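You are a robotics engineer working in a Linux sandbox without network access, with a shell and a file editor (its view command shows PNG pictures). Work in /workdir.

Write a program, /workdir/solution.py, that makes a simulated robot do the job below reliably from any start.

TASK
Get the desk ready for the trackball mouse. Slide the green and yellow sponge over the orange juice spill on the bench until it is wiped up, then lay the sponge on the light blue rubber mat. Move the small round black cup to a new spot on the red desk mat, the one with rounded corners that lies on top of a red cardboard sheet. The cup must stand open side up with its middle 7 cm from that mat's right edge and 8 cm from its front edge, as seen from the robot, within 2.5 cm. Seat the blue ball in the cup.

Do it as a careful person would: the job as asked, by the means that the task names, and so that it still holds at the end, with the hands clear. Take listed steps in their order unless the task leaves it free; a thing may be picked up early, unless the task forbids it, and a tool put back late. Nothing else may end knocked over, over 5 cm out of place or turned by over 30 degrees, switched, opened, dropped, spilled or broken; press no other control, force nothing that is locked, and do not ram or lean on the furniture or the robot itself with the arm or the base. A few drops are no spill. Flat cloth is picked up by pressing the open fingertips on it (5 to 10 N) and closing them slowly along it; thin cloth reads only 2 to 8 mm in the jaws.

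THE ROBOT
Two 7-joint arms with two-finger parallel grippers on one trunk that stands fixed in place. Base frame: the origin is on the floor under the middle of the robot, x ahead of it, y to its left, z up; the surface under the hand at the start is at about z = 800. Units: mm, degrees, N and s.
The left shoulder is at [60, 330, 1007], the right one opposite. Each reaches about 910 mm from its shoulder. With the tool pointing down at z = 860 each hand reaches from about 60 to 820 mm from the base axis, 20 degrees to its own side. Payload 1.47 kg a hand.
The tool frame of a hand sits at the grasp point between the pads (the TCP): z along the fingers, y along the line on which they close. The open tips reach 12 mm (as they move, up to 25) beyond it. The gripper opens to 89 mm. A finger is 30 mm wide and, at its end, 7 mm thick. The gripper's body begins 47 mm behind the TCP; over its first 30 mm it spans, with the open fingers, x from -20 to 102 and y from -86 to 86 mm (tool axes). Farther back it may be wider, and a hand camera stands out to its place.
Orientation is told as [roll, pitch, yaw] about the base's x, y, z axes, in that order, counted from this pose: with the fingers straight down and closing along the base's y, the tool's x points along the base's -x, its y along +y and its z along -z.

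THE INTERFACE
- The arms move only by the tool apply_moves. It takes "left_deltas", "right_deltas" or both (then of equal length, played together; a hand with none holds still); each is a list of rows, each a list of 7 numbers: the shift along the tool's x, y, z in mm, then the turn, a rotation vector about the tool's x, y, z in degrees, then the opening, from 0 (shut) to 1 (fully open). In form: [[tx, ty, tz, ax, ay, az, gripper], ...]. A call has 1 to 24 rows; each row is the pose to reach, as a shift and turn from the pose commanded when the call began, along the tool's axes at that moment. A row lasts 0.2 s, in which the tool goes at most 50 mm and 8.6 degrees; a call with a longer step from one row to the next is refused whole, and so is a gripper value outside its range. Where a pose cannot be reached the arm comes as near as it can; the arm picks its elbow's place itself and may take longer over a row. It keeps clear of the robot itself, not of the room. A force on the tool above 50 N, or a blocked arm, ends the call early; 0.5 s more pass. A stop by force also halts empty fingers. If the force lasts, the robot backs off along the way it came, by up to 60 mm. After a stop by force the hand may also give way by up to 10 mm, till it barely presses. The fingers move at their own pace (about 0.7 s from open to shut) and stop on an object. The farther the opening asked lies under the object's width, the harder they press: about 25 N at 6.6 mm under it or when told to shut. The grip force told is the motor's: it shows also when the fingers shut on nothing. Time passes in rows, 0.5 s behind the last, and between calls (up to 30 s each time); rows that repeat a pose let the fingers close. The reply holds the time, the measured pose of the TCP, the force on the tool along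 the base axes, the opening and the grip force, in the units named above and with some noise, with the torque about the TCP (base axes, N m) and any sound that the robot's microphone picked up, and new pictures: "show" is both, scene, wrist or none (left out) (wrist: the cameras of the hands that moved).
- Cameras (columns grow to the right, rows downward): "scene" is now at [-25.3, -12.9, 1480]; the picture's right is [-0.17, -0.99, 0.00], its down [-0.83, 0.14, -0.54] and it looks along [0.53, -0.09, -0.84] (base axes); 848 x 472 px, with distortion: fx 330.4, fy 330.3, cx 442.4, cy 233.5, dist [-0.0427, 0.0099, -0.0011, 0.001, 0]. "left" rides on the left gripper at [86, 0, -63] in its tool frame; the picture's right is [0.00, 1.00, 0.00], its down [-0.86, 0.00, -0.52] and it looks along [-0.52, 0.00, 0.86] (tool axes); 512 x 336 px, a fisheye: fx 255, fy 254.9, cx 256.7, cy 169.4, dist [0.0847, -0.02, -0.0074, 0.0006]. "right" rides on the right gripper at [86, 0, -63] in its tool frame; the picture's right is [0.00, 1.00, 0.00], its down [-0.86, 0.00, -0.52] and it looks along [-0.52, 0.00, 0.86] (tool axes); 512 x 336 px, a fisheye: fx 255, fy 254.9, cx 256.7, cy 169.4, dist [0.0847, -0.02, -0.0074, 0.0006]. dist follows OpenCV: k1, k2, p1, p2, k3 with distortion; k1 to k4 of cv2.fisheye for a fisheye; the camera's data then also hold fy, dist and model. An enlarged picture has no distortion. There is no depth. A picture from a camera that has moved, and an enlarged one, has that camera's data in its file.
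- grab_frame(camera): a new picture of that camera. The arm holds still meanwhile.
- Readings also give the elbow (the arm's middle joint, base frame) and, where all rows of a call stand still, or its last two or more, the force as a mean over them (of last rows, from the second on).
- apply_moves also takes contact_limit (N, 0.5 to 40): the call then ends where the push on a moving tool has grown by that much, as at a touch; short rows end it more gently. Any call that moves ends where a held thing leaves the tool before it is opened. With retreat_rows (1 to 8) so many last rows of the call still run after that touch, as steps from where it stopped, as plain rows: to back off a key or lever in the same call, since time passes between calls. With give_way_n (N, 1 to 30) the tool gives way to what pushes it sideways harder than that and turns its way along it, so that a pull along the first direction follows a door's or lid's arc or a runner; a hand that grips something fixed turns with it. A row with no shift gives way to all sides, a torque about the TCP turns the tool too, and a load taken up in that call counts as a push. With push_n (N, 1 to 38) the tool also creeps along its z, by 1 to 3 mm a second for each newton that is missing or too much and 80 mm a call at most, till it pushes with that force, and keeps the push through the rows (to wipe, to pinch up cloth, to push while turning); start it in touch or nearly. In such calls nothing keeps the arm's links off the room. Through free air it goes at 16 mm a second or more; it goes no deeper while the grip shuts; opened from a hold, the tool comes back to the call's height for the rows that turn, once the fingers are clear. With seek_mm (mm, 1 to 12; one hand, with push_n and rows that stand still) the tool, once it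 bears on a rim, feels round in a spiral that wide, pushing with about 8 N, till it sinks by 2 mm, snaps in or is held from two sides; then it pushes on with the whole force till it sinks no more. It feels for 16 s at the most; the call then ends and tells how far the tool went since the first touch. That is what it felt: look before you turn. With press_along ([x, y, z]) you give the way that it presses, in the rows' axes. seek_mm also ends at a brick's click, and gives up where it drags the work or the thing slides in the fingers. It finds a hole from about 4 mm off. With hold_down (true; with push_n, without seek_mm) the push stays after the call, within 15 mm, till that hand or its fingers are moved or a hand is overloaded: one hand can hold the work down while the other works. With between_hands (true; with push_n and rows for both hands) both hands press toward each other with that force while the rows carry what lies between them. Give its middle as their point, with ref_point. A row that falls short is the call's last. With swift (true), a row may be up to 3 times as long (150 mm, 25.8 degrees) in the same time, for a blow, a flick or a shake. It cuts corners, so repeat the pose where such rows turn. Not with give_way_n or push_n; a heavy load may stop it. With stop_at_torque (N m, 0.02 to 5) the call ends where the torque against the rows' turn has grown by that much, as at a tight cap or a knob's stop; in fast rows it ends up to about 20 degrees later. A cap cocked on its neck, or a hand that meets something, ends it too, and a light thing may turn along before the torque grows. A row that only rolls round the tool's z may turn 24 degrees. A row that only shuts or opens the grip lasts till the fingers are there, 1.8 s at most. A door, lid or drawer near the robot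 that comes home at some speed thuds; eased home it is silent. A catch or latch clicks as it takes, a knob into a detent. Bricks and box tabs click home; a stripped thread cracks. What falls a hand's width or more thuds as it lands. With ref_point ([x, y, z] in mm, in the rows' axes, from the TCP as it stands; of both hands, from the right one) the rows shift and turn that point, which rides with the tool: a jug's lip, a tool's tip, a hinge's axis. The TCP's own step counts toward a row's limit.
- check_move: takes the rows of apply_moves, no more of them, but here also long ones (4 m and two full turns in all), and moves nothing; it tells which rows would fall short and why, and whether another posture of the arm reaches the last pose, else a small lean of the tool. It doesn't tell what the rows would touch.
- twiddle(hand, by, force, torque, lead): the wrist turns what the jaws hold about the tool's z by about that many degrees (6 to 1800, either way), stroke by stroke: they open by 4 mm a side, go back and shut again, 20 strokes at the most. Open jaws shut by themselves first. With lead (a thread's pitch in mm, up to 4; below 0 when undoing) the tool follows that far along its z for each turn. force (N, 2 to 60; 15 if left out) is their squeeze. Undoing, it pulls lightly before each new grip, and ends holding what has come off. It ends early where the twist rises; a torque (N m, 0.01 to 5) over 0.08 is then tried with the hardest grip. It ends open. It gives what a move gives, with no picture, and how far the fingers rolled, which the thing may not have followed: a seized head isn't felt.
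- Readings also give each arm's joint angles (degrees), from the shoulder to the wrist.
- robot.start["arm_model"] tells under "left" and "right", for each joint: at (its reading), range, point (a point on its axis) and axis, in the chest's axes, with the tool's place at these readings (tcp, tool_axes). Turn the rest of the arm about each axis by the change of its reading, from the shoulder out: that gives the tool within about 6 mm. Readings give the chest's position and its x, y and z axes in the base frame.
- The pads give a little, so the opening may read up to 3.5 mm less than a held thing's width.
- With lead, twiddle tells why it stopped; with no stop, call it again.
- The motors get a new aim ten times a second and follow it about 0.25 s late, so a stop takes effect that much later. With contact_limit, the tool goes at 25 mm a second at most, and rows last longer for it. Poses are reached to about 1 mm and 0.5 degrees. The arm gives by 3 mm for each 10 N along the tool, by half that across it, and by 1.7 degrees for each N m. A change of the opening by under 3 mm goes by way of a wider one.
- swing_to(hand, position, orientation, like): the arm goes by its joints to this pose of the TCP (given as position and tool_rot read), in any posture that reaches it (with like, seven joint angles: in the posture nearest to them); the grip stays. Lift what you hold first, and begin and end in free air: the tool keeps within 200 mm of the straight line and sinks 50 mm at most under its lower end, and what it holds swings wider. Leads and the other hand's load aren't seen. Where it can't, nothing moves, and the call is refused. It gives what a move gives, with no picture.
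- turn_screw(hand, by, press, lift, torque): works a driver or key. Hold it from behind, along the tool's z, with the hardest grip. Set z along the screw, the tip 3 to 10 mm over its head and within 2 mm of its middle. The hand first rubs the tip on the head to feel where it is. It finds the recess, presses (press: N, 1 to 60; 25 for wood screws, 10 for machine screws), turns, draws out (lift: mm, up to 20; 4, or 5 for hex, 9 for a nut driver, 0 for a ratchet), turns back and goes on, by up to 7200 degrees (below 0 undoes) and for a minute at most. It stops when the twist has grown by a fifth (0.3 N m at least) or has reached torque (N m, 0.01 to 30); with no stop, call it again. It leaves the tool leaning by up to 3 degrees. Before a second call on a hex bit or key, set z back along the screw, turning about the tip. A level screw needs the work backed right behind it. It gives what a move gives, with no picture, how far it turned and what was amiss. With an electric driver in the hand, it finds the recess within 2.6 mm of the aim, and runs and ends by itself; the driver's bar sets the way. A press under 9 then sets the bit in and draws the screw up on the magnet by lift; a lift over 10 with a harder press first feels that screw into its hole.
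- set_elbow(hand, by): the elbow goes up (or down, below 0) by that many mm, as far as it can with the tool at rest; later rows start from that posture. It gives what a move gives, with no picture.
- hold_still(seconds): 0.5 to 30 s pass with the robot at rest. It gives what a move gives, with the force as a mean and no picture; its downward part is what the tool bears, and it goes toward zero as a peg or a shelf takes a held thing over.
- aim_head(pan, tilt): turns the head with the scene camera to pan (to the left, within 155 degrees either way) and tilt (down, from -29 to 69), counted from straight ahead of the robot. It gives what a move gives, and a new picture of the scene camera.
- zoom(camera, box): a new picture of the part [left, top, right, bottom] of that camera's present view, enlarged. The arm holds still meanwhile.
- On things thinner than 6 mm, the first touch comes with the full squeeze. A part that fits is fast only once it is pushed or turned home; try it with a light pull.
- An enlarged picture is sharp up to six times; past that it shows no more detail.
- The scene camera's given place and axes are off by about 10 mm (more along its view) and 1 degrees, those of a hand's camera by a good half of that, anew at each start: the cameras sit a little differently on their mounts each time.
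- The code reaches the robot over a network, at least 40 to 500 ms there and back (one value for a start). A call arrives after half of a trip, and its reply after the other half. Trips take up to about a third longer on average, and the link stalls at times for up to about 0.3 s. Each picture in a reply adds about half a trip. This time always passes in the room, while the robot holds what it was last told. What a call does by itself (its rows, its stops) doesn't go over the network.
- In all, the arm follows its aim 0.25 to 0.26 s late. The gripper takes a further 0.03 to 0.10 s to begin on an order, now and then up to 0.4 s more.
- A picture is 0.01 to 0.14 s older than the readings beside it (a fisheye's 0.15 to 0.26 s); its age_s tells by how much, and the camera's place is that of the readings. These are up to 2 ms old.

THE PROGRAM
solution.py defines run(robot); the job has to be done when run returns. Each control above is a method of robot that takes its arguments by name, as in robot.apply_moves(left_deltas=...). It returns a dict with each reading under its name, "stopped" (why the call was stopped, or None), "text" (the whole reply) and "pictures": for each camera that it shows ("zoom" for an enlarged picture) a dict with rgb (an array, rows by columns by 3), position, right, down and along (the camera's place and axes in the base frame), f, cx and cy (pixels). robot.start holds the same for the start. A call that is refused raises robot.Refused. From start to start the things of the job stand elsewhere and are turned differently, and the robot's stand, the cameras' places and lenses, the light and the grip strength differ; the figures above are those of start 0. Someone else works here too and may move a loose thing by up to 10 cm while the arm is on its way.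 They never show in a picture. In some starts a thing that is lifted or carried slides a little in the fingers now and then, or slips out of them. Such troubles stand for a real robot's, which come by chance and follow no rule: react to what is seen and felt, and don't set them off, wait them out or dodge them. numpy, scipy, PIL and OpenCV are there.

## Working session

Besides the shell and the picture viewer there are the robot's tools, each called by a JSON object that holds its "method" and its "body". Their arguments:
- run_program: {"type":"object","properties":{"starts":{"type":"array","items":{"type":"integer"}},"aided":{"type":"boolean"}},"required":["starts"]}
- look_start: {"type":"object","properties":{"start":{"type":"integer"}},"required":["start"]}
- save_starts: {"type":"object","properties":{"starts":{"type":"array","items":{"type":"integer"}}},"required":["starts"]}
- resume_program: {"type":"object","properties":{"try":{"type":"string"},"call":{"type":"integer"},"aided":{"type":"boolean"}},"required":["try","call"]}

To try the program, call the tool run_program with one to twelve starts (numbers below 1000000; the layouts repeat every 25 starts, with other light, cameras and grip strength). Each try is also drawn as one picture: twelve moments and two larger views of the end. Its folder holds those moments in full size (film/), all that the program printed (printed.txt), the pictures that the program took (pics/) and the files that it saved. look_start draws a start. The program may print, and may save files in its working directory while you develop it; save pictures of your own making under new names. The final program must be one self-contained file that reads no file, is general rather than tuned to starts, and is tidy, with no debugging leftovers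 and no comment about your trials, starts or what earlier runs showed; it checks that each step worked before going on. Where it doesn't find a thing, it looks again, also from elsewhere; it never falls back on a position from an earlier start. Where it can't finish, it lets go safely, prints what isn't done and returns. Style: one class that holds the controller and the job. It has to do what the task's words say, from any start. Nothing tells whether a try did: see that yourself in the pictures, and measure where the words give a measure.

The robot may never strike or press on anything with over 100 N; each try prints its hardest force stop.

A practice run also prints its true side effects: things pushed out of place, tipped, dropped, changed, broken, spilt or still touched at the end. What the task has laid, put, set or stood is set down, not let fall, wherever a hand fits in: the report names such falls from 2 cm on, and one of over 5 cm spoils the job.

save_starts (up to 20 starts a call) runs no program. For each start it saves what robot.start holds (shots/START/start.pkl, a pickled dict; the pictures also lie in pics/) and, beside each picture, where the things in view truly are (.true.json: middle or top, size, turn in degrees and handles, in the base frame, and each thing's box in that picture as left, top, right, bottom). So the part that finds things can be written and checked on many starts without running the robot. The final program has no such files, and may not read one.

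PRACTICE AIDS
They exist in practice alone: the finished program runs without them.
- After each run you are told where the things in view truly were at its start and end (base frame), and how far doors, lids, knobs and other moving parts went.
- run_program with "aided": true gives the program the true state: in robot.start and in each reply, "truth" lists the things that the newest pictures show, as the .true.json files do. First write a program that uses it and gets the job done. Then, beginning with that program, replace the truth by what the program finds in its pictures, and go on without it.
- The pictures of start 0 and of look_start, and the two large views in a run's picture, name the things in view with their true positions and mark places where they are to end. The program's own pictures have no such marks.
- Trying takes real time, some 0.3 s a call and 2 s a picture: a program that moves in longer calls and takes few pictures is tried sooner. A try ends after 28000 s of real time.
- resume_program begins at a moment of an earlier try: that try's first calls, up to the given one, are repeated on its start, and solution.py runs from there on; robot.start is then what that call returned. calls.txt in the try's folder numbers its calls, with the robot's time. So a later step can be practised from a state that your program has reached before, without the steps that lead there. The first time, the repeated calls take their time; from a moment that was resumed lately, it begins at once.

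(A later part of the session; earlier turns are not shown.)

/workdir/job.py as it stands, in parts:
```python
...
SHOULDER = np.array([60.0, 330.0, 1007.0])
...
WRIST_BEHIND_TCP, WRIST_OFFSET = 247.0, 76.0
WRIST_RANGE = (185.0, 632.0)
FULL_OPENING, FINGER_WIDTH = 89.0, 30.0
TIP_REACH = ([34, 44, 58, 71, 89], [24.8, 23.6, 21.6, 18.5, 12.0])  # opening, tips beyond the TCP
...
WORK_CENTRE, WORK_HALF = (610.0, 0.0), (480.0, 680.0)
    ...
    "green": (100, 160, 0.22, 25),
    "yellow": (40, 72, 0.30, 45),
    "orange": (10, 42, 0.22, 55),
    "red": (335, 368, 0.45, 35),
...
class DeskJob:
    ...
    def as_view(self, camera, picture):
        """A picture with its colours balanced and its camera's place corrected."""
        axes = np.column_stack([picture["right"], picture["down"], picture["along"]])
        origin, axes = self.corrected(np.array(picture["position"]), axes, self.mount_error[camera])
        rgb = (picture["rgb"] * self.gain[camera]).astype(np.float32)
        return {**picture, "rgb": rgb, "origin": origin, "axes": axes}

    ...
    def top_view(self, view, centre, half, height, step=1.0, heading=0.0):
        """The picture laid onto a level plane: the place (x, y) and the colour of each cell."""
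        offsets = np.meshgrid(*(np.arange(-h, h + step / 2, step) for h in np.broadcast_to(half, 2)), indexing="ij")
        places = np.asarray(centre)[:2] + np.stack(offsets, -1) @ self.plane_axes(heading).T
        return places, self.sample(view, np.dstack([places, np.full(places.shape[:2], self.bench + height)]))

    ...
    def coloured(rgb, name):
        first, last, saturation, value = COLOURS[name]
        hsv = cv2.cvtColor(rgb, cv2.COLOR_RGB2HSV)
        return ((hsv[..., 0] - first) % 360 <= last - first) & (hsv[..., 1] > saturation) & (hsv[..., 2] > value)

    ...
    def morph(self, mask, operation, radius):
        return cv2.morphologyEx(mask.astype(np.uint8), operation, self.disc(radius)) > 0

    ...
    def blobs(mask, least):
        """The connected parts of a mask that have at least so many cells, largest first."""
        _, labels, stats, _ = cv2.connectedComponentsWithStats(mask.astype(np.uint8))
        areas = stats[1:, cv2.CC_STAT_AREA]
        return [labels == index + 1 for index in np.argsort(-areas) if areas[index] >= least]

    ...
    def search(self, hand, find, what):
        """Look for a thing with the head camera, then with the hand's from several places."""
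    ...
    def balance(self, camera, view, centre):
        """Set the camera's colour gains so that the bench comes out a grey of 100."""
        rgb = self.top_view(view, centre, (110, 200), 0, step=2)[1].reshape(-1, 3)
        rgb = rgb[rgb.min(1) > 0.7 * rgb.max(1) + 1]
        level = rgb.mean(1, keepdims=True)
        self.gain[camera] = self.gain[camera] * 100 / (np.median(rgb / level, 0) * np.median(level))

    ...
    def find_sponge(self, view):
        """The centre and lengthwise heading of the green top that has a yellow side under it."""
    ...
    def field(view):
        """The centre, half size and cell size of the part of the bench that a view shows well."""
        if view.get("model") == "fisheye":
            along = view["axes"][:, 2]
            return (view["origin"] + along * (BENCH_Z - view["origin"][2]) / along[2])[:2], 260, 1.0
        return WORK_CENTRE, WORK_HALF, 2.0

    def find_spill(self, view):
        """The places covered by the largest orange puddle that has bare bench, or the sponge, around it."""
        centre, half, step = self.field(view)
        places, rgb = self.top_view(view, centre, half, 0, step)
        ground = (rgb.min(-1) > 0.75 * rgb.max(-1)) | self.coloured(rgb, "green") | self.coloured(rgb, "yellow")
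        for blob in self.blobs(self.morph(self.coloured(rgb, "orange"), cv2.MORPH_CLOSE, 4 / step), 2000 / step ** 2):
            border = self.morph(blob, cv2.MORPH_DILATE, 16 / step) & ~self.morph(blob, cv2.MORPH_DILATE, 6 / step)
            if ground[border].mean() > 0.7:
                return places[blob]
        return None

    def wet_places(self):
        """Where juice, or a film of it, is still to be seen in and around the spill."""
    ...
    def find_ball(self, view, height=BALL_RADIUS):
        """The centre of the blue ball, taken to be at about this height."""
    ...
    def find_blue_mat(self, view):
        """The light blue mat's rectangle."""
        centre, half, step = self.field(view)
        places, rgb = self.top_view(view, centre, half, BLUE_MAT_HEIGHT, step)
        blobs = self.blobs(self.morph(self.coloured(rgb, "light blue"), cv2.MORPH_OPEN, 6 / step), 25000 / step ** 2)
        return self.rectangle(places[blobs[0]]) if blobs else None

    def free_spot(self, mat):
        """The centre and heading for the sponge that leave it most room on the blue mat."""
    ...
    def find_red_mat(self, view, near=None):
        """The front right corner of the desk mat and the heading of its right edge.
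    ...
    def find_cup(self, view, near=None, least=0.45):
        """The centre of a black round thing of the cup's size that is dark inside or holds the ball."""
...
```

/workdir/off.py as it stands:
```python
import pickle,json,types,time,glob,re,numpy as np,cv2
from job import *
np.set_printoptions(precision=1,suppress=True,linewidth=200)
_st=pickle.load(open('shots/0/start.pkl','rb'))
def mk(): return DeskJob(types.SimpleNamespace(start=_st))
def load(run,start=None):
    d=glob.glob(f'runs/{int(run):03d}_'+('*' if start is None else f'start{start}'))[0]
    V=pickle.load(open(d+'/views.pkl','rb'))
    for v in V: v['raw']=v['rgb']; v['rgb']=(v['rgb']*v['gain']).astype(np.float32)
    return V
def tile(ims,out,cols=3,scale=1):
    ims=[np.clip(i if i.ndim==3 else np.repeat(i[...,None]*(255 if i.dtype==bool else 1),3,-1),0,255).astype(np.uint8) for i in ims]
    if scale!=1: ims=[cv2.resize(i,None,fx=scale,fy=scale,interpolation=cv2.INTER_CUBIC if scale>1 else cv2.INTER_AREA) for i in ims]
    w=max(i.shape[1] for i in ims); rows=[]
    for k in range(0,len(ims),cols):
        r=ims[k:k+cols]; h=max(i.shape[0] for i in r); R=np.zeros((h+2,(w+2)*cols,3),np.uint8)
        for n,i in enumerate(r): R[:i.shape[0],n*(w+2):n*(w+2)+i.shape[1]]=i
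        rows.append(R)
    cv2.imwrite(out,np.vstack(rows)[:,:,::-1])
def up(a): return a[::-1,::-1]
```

```bash
cd /workdir && cat runs/012_start44127/pics/030_scene.json; echo; cat > pics.py <<'EOF'
from off import *
from PIL import Image
def pic(d,name):
    j=json.load(open(f'{d}/pics/{name}.json')); 
    p={k:(np.array(v) if isinstance(v,list) and k!='dist' else v) for k,v in j.items()}
    p['rgb']=np.array(Image.open(f'{d}/pics/{name}.png').convert('RGB'))
    return p
EOF
python3 - <<'EOF'
from pics import *
d='runs/012_start44127'
j=mk()
z=pic(d,'029_zoom'); print({k:v for k,v in z.items() if k!='rgb'})
j.balance('scene',j.as_view('scene',z),(390,0)); print(j.gain['scene'])
v=j.as_view('scene',pic(d,'030_scene'))
s=j.find_spill(v); print(len(s),s.mean(0),s.min(0),s.max(0))
places,rgb=j.top_view(v,WORK_CENTRE,WORK_HALF,0,2.0)
o=j.morph(j.coloured(rgb,'orange'),cv2.MORPH_CLOSE,2)
grey=rgb.min(-1)>0.75*rgb.max(-1); g2=grey|j.coloured(rgb,'green')|j.coloured(rgb,'yellow')
for b in j.blobs(o,200):
    border=j.morph(b,cv2.MORPH_DILATE,8)&~j.morph(b,cv2.MORPH_DILATE,3)
    print(b.sum()*4,places[b].mean(0),'grey %.2f with sponge colours %.2f'%(grey[border].mean(),g2[border].mean()))
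tile([up(rgb*1.5),up(o),pic(d,'034_zoom')['rgb']],'t.png',2)
EOF
```

```text
{"position": [-15.3, -0.1, 1490.6], "right": [-0.001, -1.0, 0.0], "down": [-0.766, 0.0007, -0.6428], "along": [0.6428, -0.0006, -0.766], "f": 339.6, "cx": 442.4, "cy": 233.5, "fy": 339.4, "dist": [-0.0427, 0.0099, -0.0011, 0.001, 0], "model": "radial", "age_s": 0.078}
{'position': array([ -15.3,   -0.1, 1490.6]), 'right': array([-0., -1.,  0.]), 'down': array([-0.8,  0. , -0.6]), 'along': array([ 0.6, -0. , -0.8]), 'f': 736.4, 'cx': 425.7, 'cy': 99.3, 'age_s': 0.082}
[1.2 1.1 1.2]
1541 [355.1 -22.6] [312. -74.] [396.  30.]
6164 [355.1 -22.6] grey 1.00 with sponge colours 1.00
4604 [ 702.5 -656.1] grey 1.00 with sponge colours 1.00
1496 [ 517.8 -423.8] grey 1.00 with sponge colours 1.00
1264 [976.4 581.9] grey 0.79 with sponge colours 0.79
1044 [ 600.1 -427. ] grey 0.96 with sponge colours 0.96
```

View /workdir/t.png

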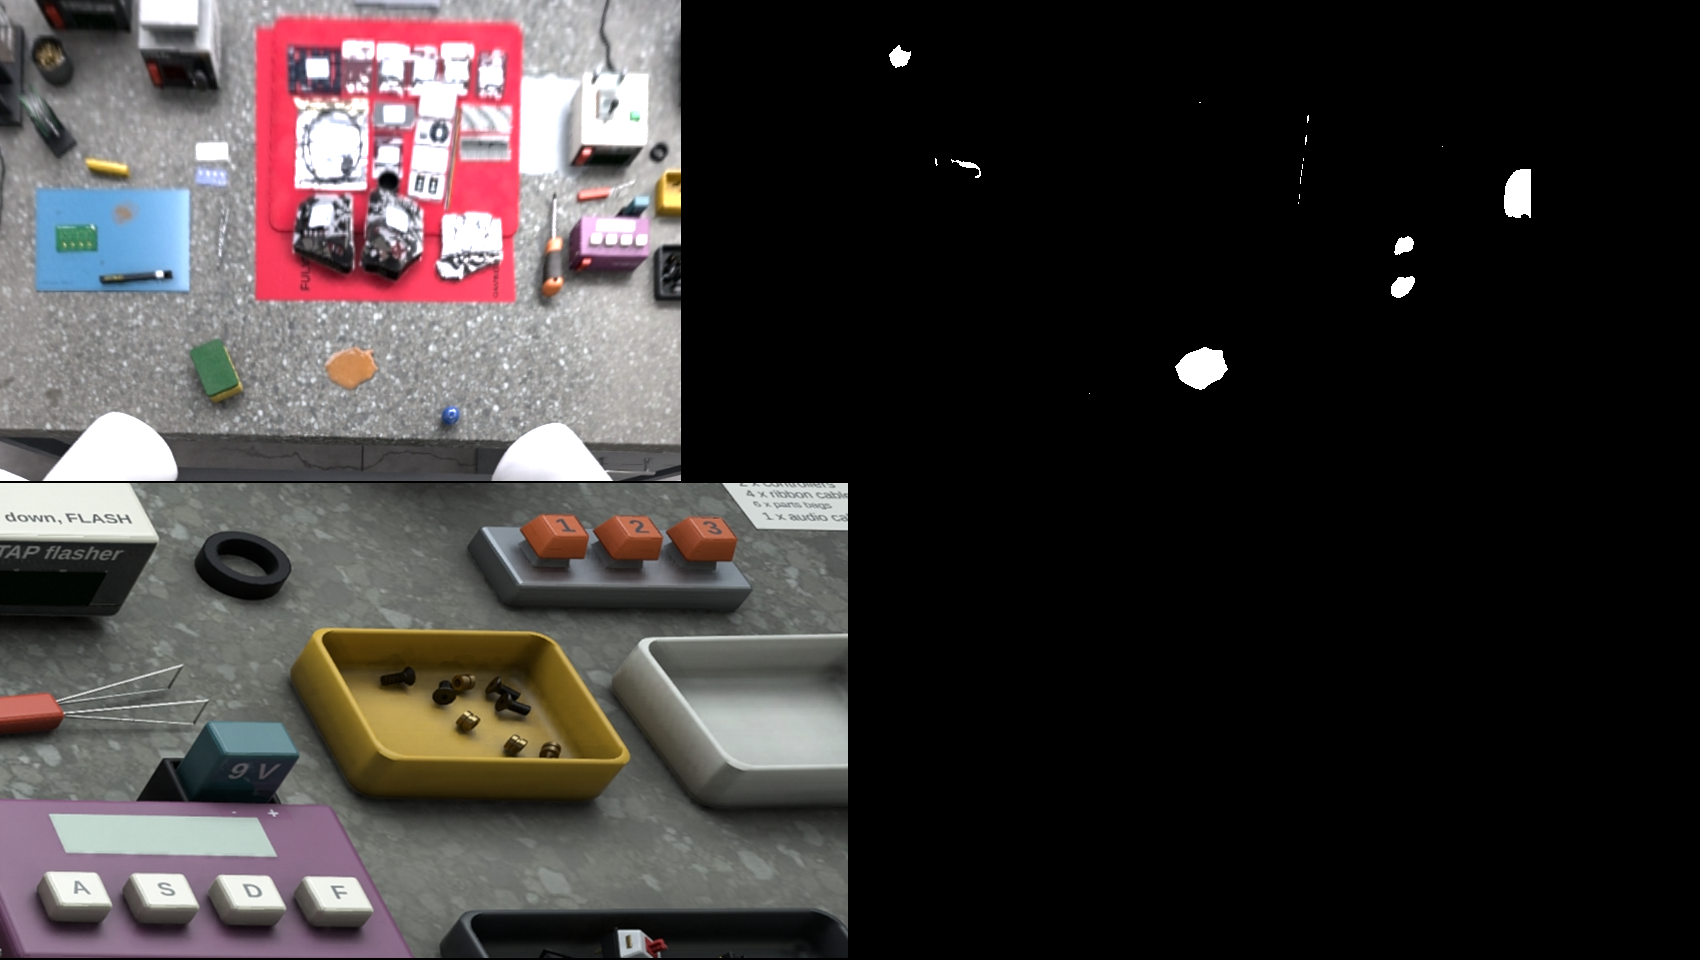

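```bash
cd /workdir && cat > hues.py <<'EOF'
from pics import *
import os
def scenes():
    out=[]
    for d in sorted(glob.glob('runs/0*_start*')):
        if int(d[5:8])<7: continue
        if os.path.exists(d+'/views.pkl'):
            v=pickle.load(open(d+'/views.pkl','rb'))[9]; v['raw']=v['rgb']; v['rgb']=(v['rgb']*v['gain']).astype(np.float32)
        else:
            n=sorted(f[:-4] for f in os.listdir(d+'/pics') if f.endswith('.png'))
            k=[i for i,f in enumerate(n) if 'zoom' in f][0]
            j=mk(); j.balance('scene',j.as_view('scene',pic(d,n[k])),(390,0)); v=j.as_view('scene',pic(d,n[k+1])); v['gain']=j.gain['scene']
        out.append((d.split('/')[1],v))
    return out
if __name__=='__main__':
    S=scenes(); pickle.dump(S,open('scenes.pkl','wb'))
    j=mk()
    for name,v in S:
        places,rgb=j.top_view(v,(610,0),(480,900),0,2.0)
        hsv=cv2.cvtColor(rgb,cv2.COLOR_RGB2HSV)
        o=j.morph((hsv[...,0]>10)&(hsv[...,0]<60)&(hsv[...,1]>.22)&(hsv[...,2]>55),cv2.MORPH_CLOSE,2)
        s=''
        for b in j.blobs(o,450)[:4]:
            c=places[b].mean(0); core=j.morph(b,cv2.MORPH_ERODE,3)
            if not core.any(): continue
            h=np.median(hsv[core],0); val=hsv[core][:,2]
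            s+=f" |{c.round()} a{b.sum()*4} h{h[0]:.0f} s{h[1]:.2f} v{h[2]:.0f} cv{val.std()/val.mean():.2f}"
        print(name,v['gain'].round(2).tolist(),s)
EOF
python3 hues.py | cut -c1-260
```

```text
007_start1 [1.05, 1.01, 1.04]  |[ 714. -773.] a10444 h41 s0.66 v119 cv0.38 |[ 353. -123.] a5972 h27 s0.56 v144 cv0.04 |[728. 802.] a2752 h42 s0.66 v115 cv0.24 |[733. 363.] a2072 h43 s0.62 v155 cv0.19
007_start10 [0.95, 0.92, 0.93]  |[ 711. -722.] a10184 h40 s0.68 v118 cv0.39 |[353. -72.] a5908 h27 s0.55 v138 cv0.05 |[728. 844.] a2668 h42 s0.67 v113 cv0.26 |[733. 410.] a2036 h43 s0.63 v153 cv0.21
007_start11 [1.16, 1.18, 1.24]  |[ 766. -728.] a10672 h41 s0.71 v117 cv0.37 |[403. -73.] a6080 h26 s0.54 v143 cv0.06 |[787. 856.] a2992 h42 s0.67 v120 cv0.25 |[790. 415.] a2316 h44 s0.63 v166 cv0.20
007_start12 [1.22, 1.13, 1.17]  |[ 711. -724.] a10520 h40 s0.67 v120 cv0.37 |[354. -73.] a6088 h27 s0.56 v141 cv0.05 |[724. 840.] a2800 h41 s0.66 v122 cv0.26 |[728. 408.] a2328 h43 s0.63 v162 cv0.24
007_start2 [1.12, 1.08, 1.14]  |[ 711. -670.] a10132 h41 s0.69 v113 cv0.37 |[353. -24.] a6064 h27 s0.56 v137 cv0.04 |[ 969. -871.] a3012 h27 s0.43 v118 cv0.24 |[736. 465.] a2340 h44 s0.62 v155 cv0.23
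007_start3 [1.08, 1.07, 1.12]  |[ 715. -776.] a10736 h40 s0.67 v121 cv0.36 |[ 354. -123.] a6020 h27 s0.56 v138 cv0.04 |[733. 803.] a2864 h42 s0.67 v111 cv0.25 |[737. 364.] a2144 h43 s0.61 v164 cv0.17
007_start4 [1.1, 1.09, 1.17]  |[ 713. -725.] a10336 h40 s0.66 v114 cv0.37 |[353. -74.] a6028 h27 s0.56 v136 cv0.04 |[735. 858.] a2928 h42 s0.67 v115 cv0.25 |[737. 415.] a2280 h43 s0.61 v154 cv0.22
007_start5 [1.37, 1.28, 1.27]  |[ 718. -838.] a11144 h40 s0.69 v119 cv0.38 |[ 353. -174.] a6116 h27 s0.57 v148 cv0.05 |[730. 748.] a2728 h42 s0.68 v122 cv0.25 |[736. 310.] a2232 h43 s0.63 v162 cv0.23
007_start6 [0.99, 0.94, 0.95]  |[ 765. -726.] a10588 h40 s0.68 v118 cv0.38 |[403. -73.] a5952 h26 s0.54 v144 cv0.06 |[779. 846.] a2844 h42 s0.66 v115 cv0.25 |[783. 411.] a2200 h43 s0.63 v149 cv0.23
007_start7 [1.24, 1.21, 1.29]  |[ 773. -789.] a11044 h41 s0.69 v118 cv0.39 |[ 403. -124.] a6092 h26 s0.53 v145 cv0.07 |[780. 795.] a2944 h41 s0.67 v115 cv0.25 |[787. 360.] a2344 h43 s0.59 v166 cv0.22
007_start8 [1.23, 1.22, 1.25]  |[ 716. -721.] a10372 h40 s0.70 v114 cv0.36 |[355. -73.] a6104 h27 s0.56 v140 cv0.04 |[732. 857.] a2936 h41 s0.66 v122 cv0.23 |[735. 415.] a2360 h44 s0.63 v161 cv0.23
007_start9 [1.08, 1.03, 1.04]  |[ 716. -732.] a10640 h40 s0.62 v135 cv0.37 |[354. -73.] a5956 h27 s0.55 v145 cv0.05 |[723. 834.] a2688 h41 s0.67 v101 cv0.27 |[730. 406.] a2148 h43 s0.59 v144 cv0.24
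008_start13 [1.18, 1.08, 1.07]  |[ 714. -724.] a10404 h40 s0.67 v115 cv0.38 |[352. -69.] a5688 h26 s0.55 v143 cv0.04 |[728. 848.] a2924 h41 s0.66 v119 cv0.26 |[732. 412.] a2336 h43 s0.63 v154 cv0.26
008_start14 [1.02, 1.0, 1.08]  |[ 716. -728.] a10748 h41 s0.68 v113 cv0.36 |[353. -73.] a6116 h27 s0.56 v134 cv0.04 |[733. 856.] a2796 h42 s0.67 v117 cv0.23 |[ 820. -840.] a2248 h14 s0.55 v157 cv0.18
008_start15 [1.14, 1.08, 1.13]  |[ 714. -719.] a10340 h41 s0.69 v116 cv0.40 |[353. -74.] a6092 h27 s0.56 v138 cv0.05 |[738. 869.] a2876 h42 s0.67 v111 cv0.26 |[ 817. -827.] a2152 h14 s0.54 v165 cv0.19
008_start16 [1.04, 0.99, 0.98]  |[ 767. -777.] a10844 h40 s0.68 v125 cv0.35 |[ 401. -119.] a5652 h26 s0.51 v144 cv0.06 |[791. 811.] a3092 h41 s0.65 v122 cv0.25 |[792. 366.] a2456 h43 s0.63 v155 cv0.25
008_start17 [1.16, 1.11, 1.15]  |[ 709. -718.] a9708 h40 s0.69 v114 cv0.39 |[353. -74.] a6044 h26 s0.56 v136 cv0.05 |[729. 853.] a2860 h42 s0.66 v117 cv0.28 |[731. 413.] a2164 h43 s0.63 v152 cv0.25
008_start18 [1.26, 1.22, 1.37]  |[ 720. -785.] a10988 h41 s0.71 v116 cv0.39 |[ 354. -123.] a6112 h27 s0.57 v140 cv0.05 |[729. 798.] a2944 h42 s0.67 v118 cv0.26 |[735. 363.] a2496 h43 s0.67 v145 cv0.31
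008_start19 [1.14, 1.13, 1.19]  |[ 769. -768.] a10684 h40 s0.68 v122 cv0.35 |[ 402. -120.] a5652 h26 s0.50 v143 cv0.08 |[790. 822.] a3240 h42 s0.65 v119 cv0.23 |[792. 371.] a2528 h43 s0.62 v154 cv0.27
008_start20 [1.12, 1.1, 1.17]  |[ 708. -712.] a9976 h40 s0.69 v123 cv0.35 |[353. -73.] a6028 h27 s0.56 v140 cv0.04 |[732. 861.] a2932 h42 s0.68 v121 cv0.24 |[734. 416.] a2208 h43 s0.66 v160 cv0.22
008_start21 [1.16, 1.1, 1.13]  |[ 713. -719.] a10184 h41 s0.70 v116 cv0.39 |[351. -71.] a5648 h26 s0.55 v138 cv0.04 |[733. 863.] a2932 h42 s0.68 v116 cv0.27 |[736. 416.] a2224 h43 s0.64 v156 cv0.24
008_start22 [1.09, 1.05, 1.09]  |[ 716. -723.] a9892 h41 s0.67 v121 cv0.37 |[354. -73.] a6068 h27 s0.56 v139 cv0.04 |[731. 854.] a2776 h42 s0.67 v115 cv0.24 |[735. 414.] a2168 h44 s0.63 v152 cv0.22
008_start23 [1.16, 1.11, 1.15]  |[ 716. -781.] a10700 h40 s0.67 v117 cv0.37 |[ 350. -120.] a5756 h27 s0.55 v138 cv0.04 |[733. 804.] a2980 h42 s0.65 v116 cv0.26 |[737. 363.] a2312 h43 s0.59 v157 cv0.24
008_start24 [1.06, 1.02, 1.09]  |[ 719. -680.] a10812 h40 s0.70 v110 cv0.39 |[354. -23.] a6036 h27 s0.56 v141 cv0.04 |[ 825. -794.] a2280 h14 s0.54 v152 cv0.19 |[736. 461.] a2224 h44 s0.64 v155 cv0.23
009_start10023 [1.03, 1.02, 1.06]  |[ 718. -782.] a10912 h41 s0.68 v118 cv0.36 |[ 351. -120.] a5692 h26 s0.54 v140 cv0.04 |[728. 798.] a2840 h42 s0.66 v113 cv0.24 |[733. 362.] a2304 h44 s0.62 v156 cv0.22
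009_start1031 [1.29, 1.23, 1.3]  |[ 764. -728.] a10976 h40 s0.71 v116 cv0.37 |[403. -74.] a6056 h26 s0.54 v144 cv0.06 |[781. 849.] a2872 h42 s0.67 v126 cv0.22 |[784. 411.] a2272 h43 s0.65 v163 cv0.23
009_start11105 [1.63, 1.55, 1.57]  |[ 715. -824.] a10588 h40 s0.74 v124 cv0.38 |[ 354. -173.] a6052 h27 s0.57 v148 cv0.05 |[728. 747.] a2720 h42 s0.70 v120 cv0.29 |[734. 313.] a2204 h43 s0.64 v168 cv0.23
009_start12211 [1.12, 1.11, 1.2]  |[ 772. -728.] a10756 h40 s0.63 v121 cv0.32 |[404. -73.] a6032 h26 s0.53 v140 cv0.07 |[781. 852.] a3124 h41 s0.64 v112 cv0.25 |[786. 415.] a2620 h43 s0.60 v152 cv0.29
009_start2207 [1.09, 1.09, 1.17]  |[ 769. -774.] a10792 h41 s0.66 v126 cv0.34 |[ 403. -123.] a5932 h26 s0.52 v145 cv0.07 |[790. 814.] a3252 h42 s0.66 v113 cv0.28 |[792. 368.] a2652 h43 s0.61 v152 cv0.29
009_start3313 [1.26, 1.17, 1.17]  |[ 717. -727.] a10780 h40 s0.66 v121 cv0.37 |[353. -70.] a5748 h26 s0.55 v139 cv0.04 |[731. 851.] a3008 h42 s0.65 v119 cv0.24 |[735. 414.] a2444 h43 s0.60 v155 cv0.27
009_start4419 [1.22, 1.15, 1.19]  |[ 766. -772.] a10556 h40 s0.70 v125 cv0.38 |[ 402. -121.] a5692 h26 s0.52 v142 cv0.07 |[783. 809.] a3032 h42 s0.67 v115 cv0.30 |[786. 365.] a2376 h43 s0.63 v150 cv0.28
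009_start5502 [0.94, 0.93, 1.0]  |[ 709. -677.] a10032 h40 s0.63 v113 cv0.37 |[353. -22.] a6012 h27 s0.56 v136 cv0.04 |[ 961. -873.] a2496 h27 s0.42 v112 cv0.23 |[721. 880.] a2328 h42 s0.66 v116 cv0.27
009_start6610 [0.94, 0.92, 0.96]  |[ 717. -724.] a10044 h40 s0.70 v112 cv0.39 |[354. -73.] a5992 h27 s0.55 v139 cv0.05 |[731. 855.] a2816 h42 s0.67 v113 cv0.28 |[ 819. -834.] a2208 h14 s0.55 v153 cv0.22
009_start7721 [1.04, 1.08, 1.13]  |[ 710. -720.] a10256 h41 s0.69 v113 cv0.36 |[350. -71.] a5708 h27 s0.55 v140 cv0.04 |[735. 862.] a3028 h42 s0.67 v120 cv0.23 |[736. 416.] a2308 h44 s0.64 v156 cv0.19
009_start8803 [1.09, 1.08, 1.14]  |[ 711. -779.] a10632 h41 s0.71 v114 cv0.40 |[ 354. -122.] a6040 h27 s0.56 v139 cv0.05 |[724. 786.] a2564 h42 s0.67 v114 cv0.27 |[730. 358.] a1972 h44 s0.61 v166 cv0.19
009_start9916 [1.01, 0.95, 0.98]  |[ 756. -759.] a10032 h40 s0.63 v119 cv0.35 |[ 400. -120.] a5360 h26 s0.51 v140 cv0.07 |[783. 812.] a3128 h41 s0.64 v112 cv0.27 |[782. 365.] a2520 h43 s0.59 v155 cv0.27
010_start10 [0.95, 0.92, 0.93]  |[ 710. -716.] a10088 h40 s0.68 v116 cv0.39 |[352. -73.] a5912 h27 s0.55 v137 cv0.05 |[731. 857.] a2812 h41 s0.67 v112 cv0.25 |[734. 414.] a2128 h43 s0.64 v150 cv0.22
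010_start101 [1.1, 1.08, 1.12]  |[ 708. -761.] a9848 h40 s0.70 v121 cv0.40 |[ 352. -124.] a5940 h27 s0.56 v142 cv0.04 |[739. 823.] a2836 h42 s0.68 v113 cv0.28 |[740. 370.] a2108 h44 s0.64 v157 cv0.22
010_start132 [1.32, 1.23, 1.26]  |[ 764. -768.] a10416 h40 s0.67 v125 cv0.37 |[ 404. -124.] a5932 h26 s0.53 v145 cv0.07 |[772. 800.] a2944 h42 s0.65 v120 cv0.27 |[777. 363.] a2384 h43 s0.60 v155 cv0.29
010_start157 [1.24, 1.19, 1.26]  |[ 767. -774.] a10740 h41 s0.70 v117 cv0.40 |[ 404. -123.] a6056 h26 s0.54 v147 cv0.07 |[781. 806.] a2956 h42 s0.68 v120 cv0.27 |[785. 366.] a2344 h44 s0.64 v153 cv0.26
010_start188 [1.18, 1.14, 1.19]  |[ 715. -724.] a10688 h41 s0.69 v117 cv0.36 |[352. -70.] a5736 h27 s0.55 v137 cv0.04 |[730. 851.] a2920 h42 s0.66 v119 cv0.24 |[734. 413.] a2372 h43 s0.64 v155 cv0.26
010_start219 [1.09, 1.06, 1.1]  |[ 766. -774.] a10876 h40 s0.67 v120 cv0.38 |[ 400. -119.] a5596 h26 s0.51 v140 cv0.07 |[785. 809.] a3024 h42 s0.64 v115 cv0.25 |[787. 365.] a2540 h43 s0.59 v161 cv0.26
011_start35 [1.0, 0.96, 1.02]  |[ 719. -726.] a10340 h40 s0.69 v111 cv0.38 |[353. -73.] a6028 h27 s0.56 v137 cv0.05 |[734. 859.] a3040 h41 s0.67 v120 cv0.25 |[ 823. -839.] a2376 h14 s0.53 v147 cv0.20
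011_start46 [1.0, 0.96, 1.0]  |[ 715. -724.] a10464 h40 s0.68 v117 cv0.37 |[352. -70.] a5772 h27 s0.54 v139 cv0.05 |[730. 852.] a2928 h42 s0.64 v119 cv0.24 |[733. 414.] a2536 h44 s0.60 v161 cv0.29
011_start53 [1.18, 1.13, 1.18]  |[ 713. -770.] a10592 h41 s0.66 v121 cv0.36 |[ 353. -125.] a6032 h27 s0.56 v138 cv0.05 |[741. 823.] a3092 h42 s0.67 v118 cv0.27 |[743. 370.] a2372 h43 s0.61 v162 cv0.21
011_start66 [1.18, 1.15, 1.22]  |[ 766. -777.] a11068 h41 s0.71 v110 cv0.40 |[ 401. -121.] a5740 h26 s0.50 v144 cv0.08 |[785. 806.] a2996 h42 s0.66 v124 cv0.24 |[787. 364.] a2508 h44 s0.63 v154 cv0.30
011_start7 [1.24, 1.21, 1.29]  |[ 768. -772.] a10540 h40 s0.68 v121 cv0.37 |[ 403. -124.] a6024 h26 s0.53 v145 cv0.07 |[781. 808.] a3136 h42 s0.67 v115 cv0.28 |[785. 365.] a2476 h43 s0.61 v158 cv0.26
011_start80 [1.04, 0.96, 0.97]  |[ 713. -823.] a10364 h41 s0.70 v121 cv0.39 |[ 353. -173.] a5936 h26 s0.55 v149 cv0.04 |[730. 750.] a2624 h42 s0.68 v117 cv0.25 |[734. 312.] a2096 h43 s0.65 v148 cv0.20
012_start104658 [1.14, 1.12, 1.18]  |[ 710. -714.] a9848 h40 s0.68 v117 cv0.39 |[351. -63.] a6020 h27 s0.57 v136 cv0.05 |[733. 862.] a2804 h42 s0.68 v116 cv0.29 |[ 812. -826.] a2164 h13 s0.52 v171 cv0.19
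012_start118734 [1.19, 1.12, 1.18]  |[ 706. -720.] a10576 h41 s0.69 v113 cv0.40 |[350. -66.] a6128 h27 s0.56 v140 cv0.05 |[735. 864.] a2812 h42 s0.67 v116 cv0.26 |[ 808. -832.] a2296 h13 s0.55 v158 cv0.22
012_start125060 [1.17, 1.11, 1.16]  |[ 729. -744.] a10732 h41 s0.67 v116 cv0.38 |[365. -78.] a6284 h27 s0.56 v139 cv0.05 |[758. 861.] a3072 h42 s0.66 v112 cv0.27 |[758. 414.] a2336 h43 s0.61 v161 cv0.21
012_start139911 [1.22, 1.16, 1.2]  |[ 791. -712.] a10716 h40 s0.65 v123 cv0.36 |[418. -67.] a6072 h26 s0.51 v143 cv0.08 |[790. 879.] a2768 h41 s0.65 v116 cv0.28 |[799. 433.] a2540 h43 s0.57 v161 cv0.25
012_start20350 [1.19, 1.13, 1.12]  |[ 748. -796.] a11724 h41 s0.68 v124 cv0.37 |[ 359. -123.] a6324 h27 s0.56 v144 cv0.05 |[715. 808.] a2744 h41 s0.66 v119 cv0.25 |[732. 375.] a2248 h44 s0.62 v162 cv0.22
012_start31876 [1.18, 1.17, 1.19]  |[ 705. -752.] a9884 h40 s0.66 v123 cv0.38 |[ 343. -120.] a5752 h27 s0.56 v138 cv0.04 |[693. 786.] a2572 h42 s0.67 v111 cv0.25 |[ 807. -859.] a1984 h13 s0.54 v176 cv0.19
012_start44127 [1.17, 1.13, 1.17]  |[ 704. -686.] a10296 h40 s0.64 v119 cv0.37 |[355. -23.] a6164 h27 s0.56 v137 cv0.04 |[757. 465.] a2324 h43 s0.58 v165 cv0.20 |[ 805. -800.] a1992 h13 s0.52 v171 cv0.19
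012_start58203 [1.2, 1.15, 1.19]  |[ 704. -767.] a10512 h40 s0.68 v119 cv0.38 |[ 350. -115.] a5984 h27 s0.56 v139 cv0.05 |[734. 806.] a2820 h41 s0.67 v112 cv0.27 |[734. 367.] a2240 h43 s0.62 v156 cv0.25
012_start67429 [1.04, 1.01, 1.08]  |[ 724. -743.] a10808 h40 s0.64 v114 cv0.38 |[359. -82.] a6168 h27 s0.56 v138 cv0.04 |[745. 854.] a3096 h42 s0.65 v111 cv0.26 |[747. 411.] a2480 h43 s0.60 v144 cv0.28
012_start73555 [1.15, 1.13, 1.18]  |[ 714. -819.] a10808 h41 s0.68 v121 cv0.36 |[ 353. -167.] a6080 h27 s0.56 v144 cv0.05 |[733. 767.] a2916 h42 s0.67 v113 cv0.26 |[735. 324.] a2464 h43 s0.63 v150 cv0.28
012_start86981 [1.14, 1.09, 1.11]  |[ 782. -728.] a10908 h40 s0.64 v119 cv0.32 |[415. -70.] a6348 h26 s0.54 v145 cv0.06 |[814. 432.] a2896 h43 s0.60 v153 cv0.26 |[ 889. -841.] a2356 h14 s0.52 v163 cv0.15
012_start91232 [1.22, 1.21, 1.27]  |[ 780. -756.] a10912 h40 s0.69 v125 cv0.37 |[ 407. -106.] a6264 h26 s0.54 v148 cv0.07 |[791. 859.] a3304 h41 s0.67 v114 cv0.27 |[796. 400.] a2616 h44 s0.61 v158 cv0.27
```

```bash
cd /workdir && python3 - <<'EOF'
s=open('job.py').read()
def rep(a,b):
    global s
    assert s.count(a)==1,(s.count(a),a)
    s=s.replace(a,b)
rep('"orange": (10, 42, 0.22, 55),','"orange": (17, 35, 0.22, 55),')
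rep('"yellow": (40, 72, 0.30, 45),','"yellow": (36, 72, 0.30, 45),')
rep('''"""The places covered by the largest orange puddle that has bare bench, or the sponge, around it."""''',
'''"""The places covered by the largest orange puddle within reach.

        A puddle is flat, so it shows no shading, and it has bare bench or the sponge around it.
        """''')
rep('''            if ground[border].mean() > 0.7:
''','''            dim, bright = np.percentile(rgb[blob][:, 0], (25, 75))
            distance = norm(places[blob].mean(0) - SHOULDER[:2])
            if dim > 0.8 * bright and ground[border].mean() > 0.7 and distance < WIPE_REACH:
''')
rep("WRIST_RANGE = (185.0, 632.0)\n","WRIST_RANGE, WIPE_REACH = (185.0, 632.0), 760.0\n")
open('job.py','w').write(s)
EOF
python3 - <<'EOF'
from pics import *
S=pickle.load(open('scenes.pkl','rb')); j=mk()
R={}
for name,v in S:
    places,rgb=j.top_view(v,(610,0),(480,900),0,2.0)
    hsv=cv2.cvtColor(rgb,cv2.COLOR_RGB2HSV)
    o=j.morph((hsv[...,0]>10)&(hsv[...,0]<60)&(hsv[...,1]>.22)&(hsv[...,2]>55),cv2.MORPH_CLOSE,2)
    for b in j.blobs(o,250):
        c=places[b].mean(0); a,z=np.percentile(rgb[b][:,0],(25,75))
        k='spill' if c[0]<450 else 'other'
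        R.setdefault(k,[]).append((round(a/z,2),int(b.sum()*4),c.round().tolist(),round(float(np.median(hsv[b][:,0])))))
print('spill',sorted(R['spill'])[:4]); print('other',sorted(R['other'])[-8:])
print([None if (s:=j.find_spill(v)) is None else (len(s),*s.mean(0).round().astype(int).tolist()) for n,v in S])
EOF
```

```text
spill [(np.float64(0.57), 1524, [373.0, 231.0], 47), (np.float64(0.62), 1680, [372.0, 231.0], 47), (np.float64(0.64), 1712, [400.0, 205.0], 47), (np.float64(0.65), 1684, [402.0, 194.0], 46)]
other [(np.float64(0.76), 1120, [943.0, 529.0], 36), (np.float64(0.76), 1240, [952.0, 581.0], 36), (np.float64(0.76), 1260, [946.0, 531.0], 37), (np.float64(0.76), 1592, [874.0, -872.0], 13), (np.float64(0.76), 2188, [879.0, -841.0], 13), (np.float64(0.77), 1264, [976.0, 582.0], 37), (np.float64(0.78), 1332, [952.0, 534.0], 35), (np.float64(0.81), 1236, [996.0, 485.0], 36)]
[(1493, 353, -123), (1477, 353, -72), (1520, 403, -73), (1522, 354, -73), (1516, 353, -24), (1505, 354, -123), (1507, 353, -74), (1529, 353, -174), (1488, 403, -73), (1523, 403, -124), (1526, 355, -73), (1489, 354, -73), (1419, 352, -69), (1529, 353, -73), (1523, 353, -74), (1413, 401, -119), (1511, 353, -74), (1527, 354, -123), (1413, 402, -120), (1507, 353, -73), (1411, 351, -71), (1517, 354, -73), (1439, 350, -120), (1509, 354, -23), (1423, 351, -120), (1511, 403, -74), (1513, 354, -173), (1508, 404, -73), (1483, 403, -123), (1437, 353, -70), (1423, 402, -121), (1503, 353, -22), (1498, 354, -73), (1427, 350, -71), (1510, 354, -122), (1340, 400, -120), (1478, 352, -73), (1485, 352, -124), (1483, 404, -124), (1514, 404, -123), (1434, 352, -70), (1397, 400, -119), (1507, 353, -73), (1443, 352, -70), (1508, 353, -125), (1435, 401, -121), (1506, 403, -124), (1484, 353, -173), (1505, 351, -63),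 (1532, 350, -66), (1571, 365, -78), (1518, 418, -67), (1581, 359, -123), (1438, 343, -120), (1541, 355, -23), (1496, 350, -115), (1542, 359, -82), (1520, 353, -167), (1587, 415, -70), (1566, 407, -106)]
```

```bash
cd /workdir && cat > stress.py <<'EOF'
from off import *
import sys,os
from concurrent.futures import ProcessPoolExecutor
cv2.setNumThreads(1)
def nums(s): return np.array([float(x) for x in re.findall(r'-?\d+\.?\d*',s)])
def perturbations(rng):
    g=lambda *k: (lambda im: im*np.array(k,np.float32))
    gam=lambda k: (lambda im: (100*(im/100)**k).astype(np.float32))
    sat=lambda k: (lambda im: np.maximum(im.mean(-1,keepdims=True)+k*(im-im.mean(-1,keepdims=True)),0).astype(np.float32))
    return {'none':lambda im:im,'R+':g(1.04,1,1),'R-':g(.96,1,1),'G+':g(1,1.04,1),'G-':g(1,.96,1),'B+':g(1,1,1.04),'B-':g(1,1,.96),
      'dark':g(.8,.8,.8),'light':g(1.25,1.25,1.25),'gam-':gam(.85),'gam+':gam(1.15),'sat-':sat(.85),'sat+':sat(1.15),
      'blur':lambda im:cv2.GaussianBlur(im,(0,0),.7),'noise':lambda im:np.maximum(im+rng.normal(0,3,im.shape),0).astype(np.float32)}
def one(d):
    try: L=open(d+'/log.txt').read()
    except: L=open(d+'/printed.txt').read()
    V=pickle.load(open(d+'/views.pkl','rb'))
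    for v in V: v['rgb']=(v['rgb']*v['gain']).astype(np.float32)
    j=mk(); calls=[]; corner=None; lines=L.splitlines(); seen=set()
    for n,l in enumerate(lines):
        m=re.match(r'\d+ v(\d+) (find_\w+|free_spot|wet_places) -> (\S+)',l)
        if not m: continue
        k,f,r=int(m[1]),m[2],m[3]; v=V[k]; cam=v['cam']; val=None if r=='None' else nums(r)
        if f=='find_spill':
            j.spill=j.find_spill(v); calls.append((f,v,lambda v:(s.mean(0) if (s:=j.find_spill(v)) is not None else None),j.spill.mean(0),4))
        elif f=='wet_places':
            def fw(v):
                j.picture=lambda *a:v; return np.array([min(len(j.wet_places()),1)*100,0])
            tag='clean' if r=='[]' else 'wet'
            calls.append((tag,v,fw,np.array([0 if r=='[]' else 100,0]),4))
        elif f=='find_sponge' and val is not None:
            calls.append((f+'_'+cam+('_mat' if val[0]>500 else ''),v,lambda v:(s[0] if (s:=j.find_sponge(v)) is not None else None),val[:2],5))
        elif f=='find_blue_mat':
            mat=(val[:2],*val[2:5]); calls.append((f,v,lambda v:(s[0] if (s:=j.find_blue_mat(v)) is not None else None),val[:2],6))
        elif f=='free_spot':
            def fs(v,mat=mat):
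                j.picture=lambda *a:v; s=j.free_spot(mat); return None if s is None else s[0]
            calls.append((f,v,fs,val[:2],35))
        elif f=='find_red_mat':
            calls.append((f+'_'+cam,v,lambda v,c=corner:(s[0] if (s:=j.find_red_mat(v,c)) is not None else None),val[:2],6)); corner=val[:2]
        elif f=='find_ball':
            if val is None: calls.append(('no_ball_in_cup',v,lambda v:j.find_ball(v,26),None,0))
            else:
                if (f,cam,val[2]>822,k//3) in seen: continue
                seen.add((f,cam,val[2]>822,k//3))
                calls.append((f+'_'+cam+('_cup' if val[2]>822 else ''),v,lambda v,h=val[2]-800:j.find_ball(v,h),val[:2],3))
        elif f=='find_cup' and val is not None:
            z=v['state']['right_position'][2]; held=v['state']['right_grasp_force']>3
            tag='cup_deliver' if held else 'cup_hover' if z<900 else 'cup_above'
            if (tag,k) in seen: continue
            seen.add((tag,k))
            if tag=='cup_above':
                ctr=j.field(v)[0]; near=np.linalg.norm(ctr-val[:2])<25
                fn=(lambda v:(None if (g:=j.find_cup(v)) is None else j.find_cup(v,g,.62))) if near else (lambda v:j.find_cup(v))
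            else: fn=lambda v,c=val[:2],least=.35 if tag=='cup_hover' else .45:j.find_cup(v,c,least)
            calls.append((tag,v,fn,val[:2],3))
    P=perturbations(np.random.default_rng(0)); out=[]; done=set()
    for tag,v,fn,want,tol in calls:
        key=(tag,None if want is None else tuple((want//40).tolist()),round(v['origin'][2]/30))
        if key in done: continue
        done.add(key)
        if len(sys.argv)>2 and not re.search(sys.argv[2],tag): continue
        for pn,p in P.items():
            r=fn({**v,'rgb':p(v['rgb'])})
            res='ok' if (r is None and want is None) else 'miss' if r is None else 'WRONG' if want is None or np.linalg.norm(r[:2]-want)>max(15,tol) else 'off' if np.linalg.norm(r[:2]-want)>tol else 'ok'
            out.append((d.split('/')[1],tag,pn,res,[i for i,x in enumerate(V) if x is v][0]))
    return out
if __name__=='__main__':
    ds=[d for r in sys.argv[1].split(',') for d in sorted(glob.glob(f'runs/{int(r):03d}_*'))]
    with ProcessPoolExecutor(2) as ex: R=[x for r in ex.map(one,ds) for x in r]
    pickle.dump(R,open('stress.pkl','wb'))
    from collections import Counter
    for tag in dict.fromkeys(r[1] for r in R):
        print(tag,sum(r[1]==tag and r[2]=='none' for r in R),dict(Counter(r[2]+':'+r[3] for r in R if r[1]==tag and r[3]!='ok')))
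EOF
time python3 stress.py 7,8,9
```

```text
find_spill 36 {'G-:off': 10, 'B+:off': 1}
find_blue_mat 40 {'R+:WRONG': 11, 'G-:WRONG': 36, 'B+:WRONG': 11, 'noise:off': 5, 'noise:WRONG': 4, 'G-:off': 3, 'R+:off': 7, 'B+:off': 8}
find_sponge_scene 36 {}
wet 36 {}
find_sponge_left 36 {}
find_ball_scene 37 {}
clean 36 {}
free_spot 36 {'R+:WRONG': 19, 'G-:WRONG': 34, 'B+:WRONG': 19}
find_sponge_scene_mat 37 {}
find_red_mat_scene 36 {'sat+:miss': 1}
find_red_mat_right 36 {}
cup_above 80 {'light:miss': 10, 'light:off': 6, 'gam-:off': 4, 'gam-:miss': 1, 'blur:off': 2, 'sat-:off': 1, 'R-:off': 1, 'gam+:off': 1, 'R+:off': 1, 'sat+:off': 1}
cup_hover 36 {'gam-:off': 2, 'dark:off': 1, 'light:off': 1, 'sat+:off': 1, 'light:WRONG': 1}
no_ball_in_cup 36 {}
find_ball_right 49 {}
cup_deliver 36 {'light:off': 2}
find_ball_right_cup 37 {}
real	4m36.765s
user	8m44.520s
sys	0m15.842s
```

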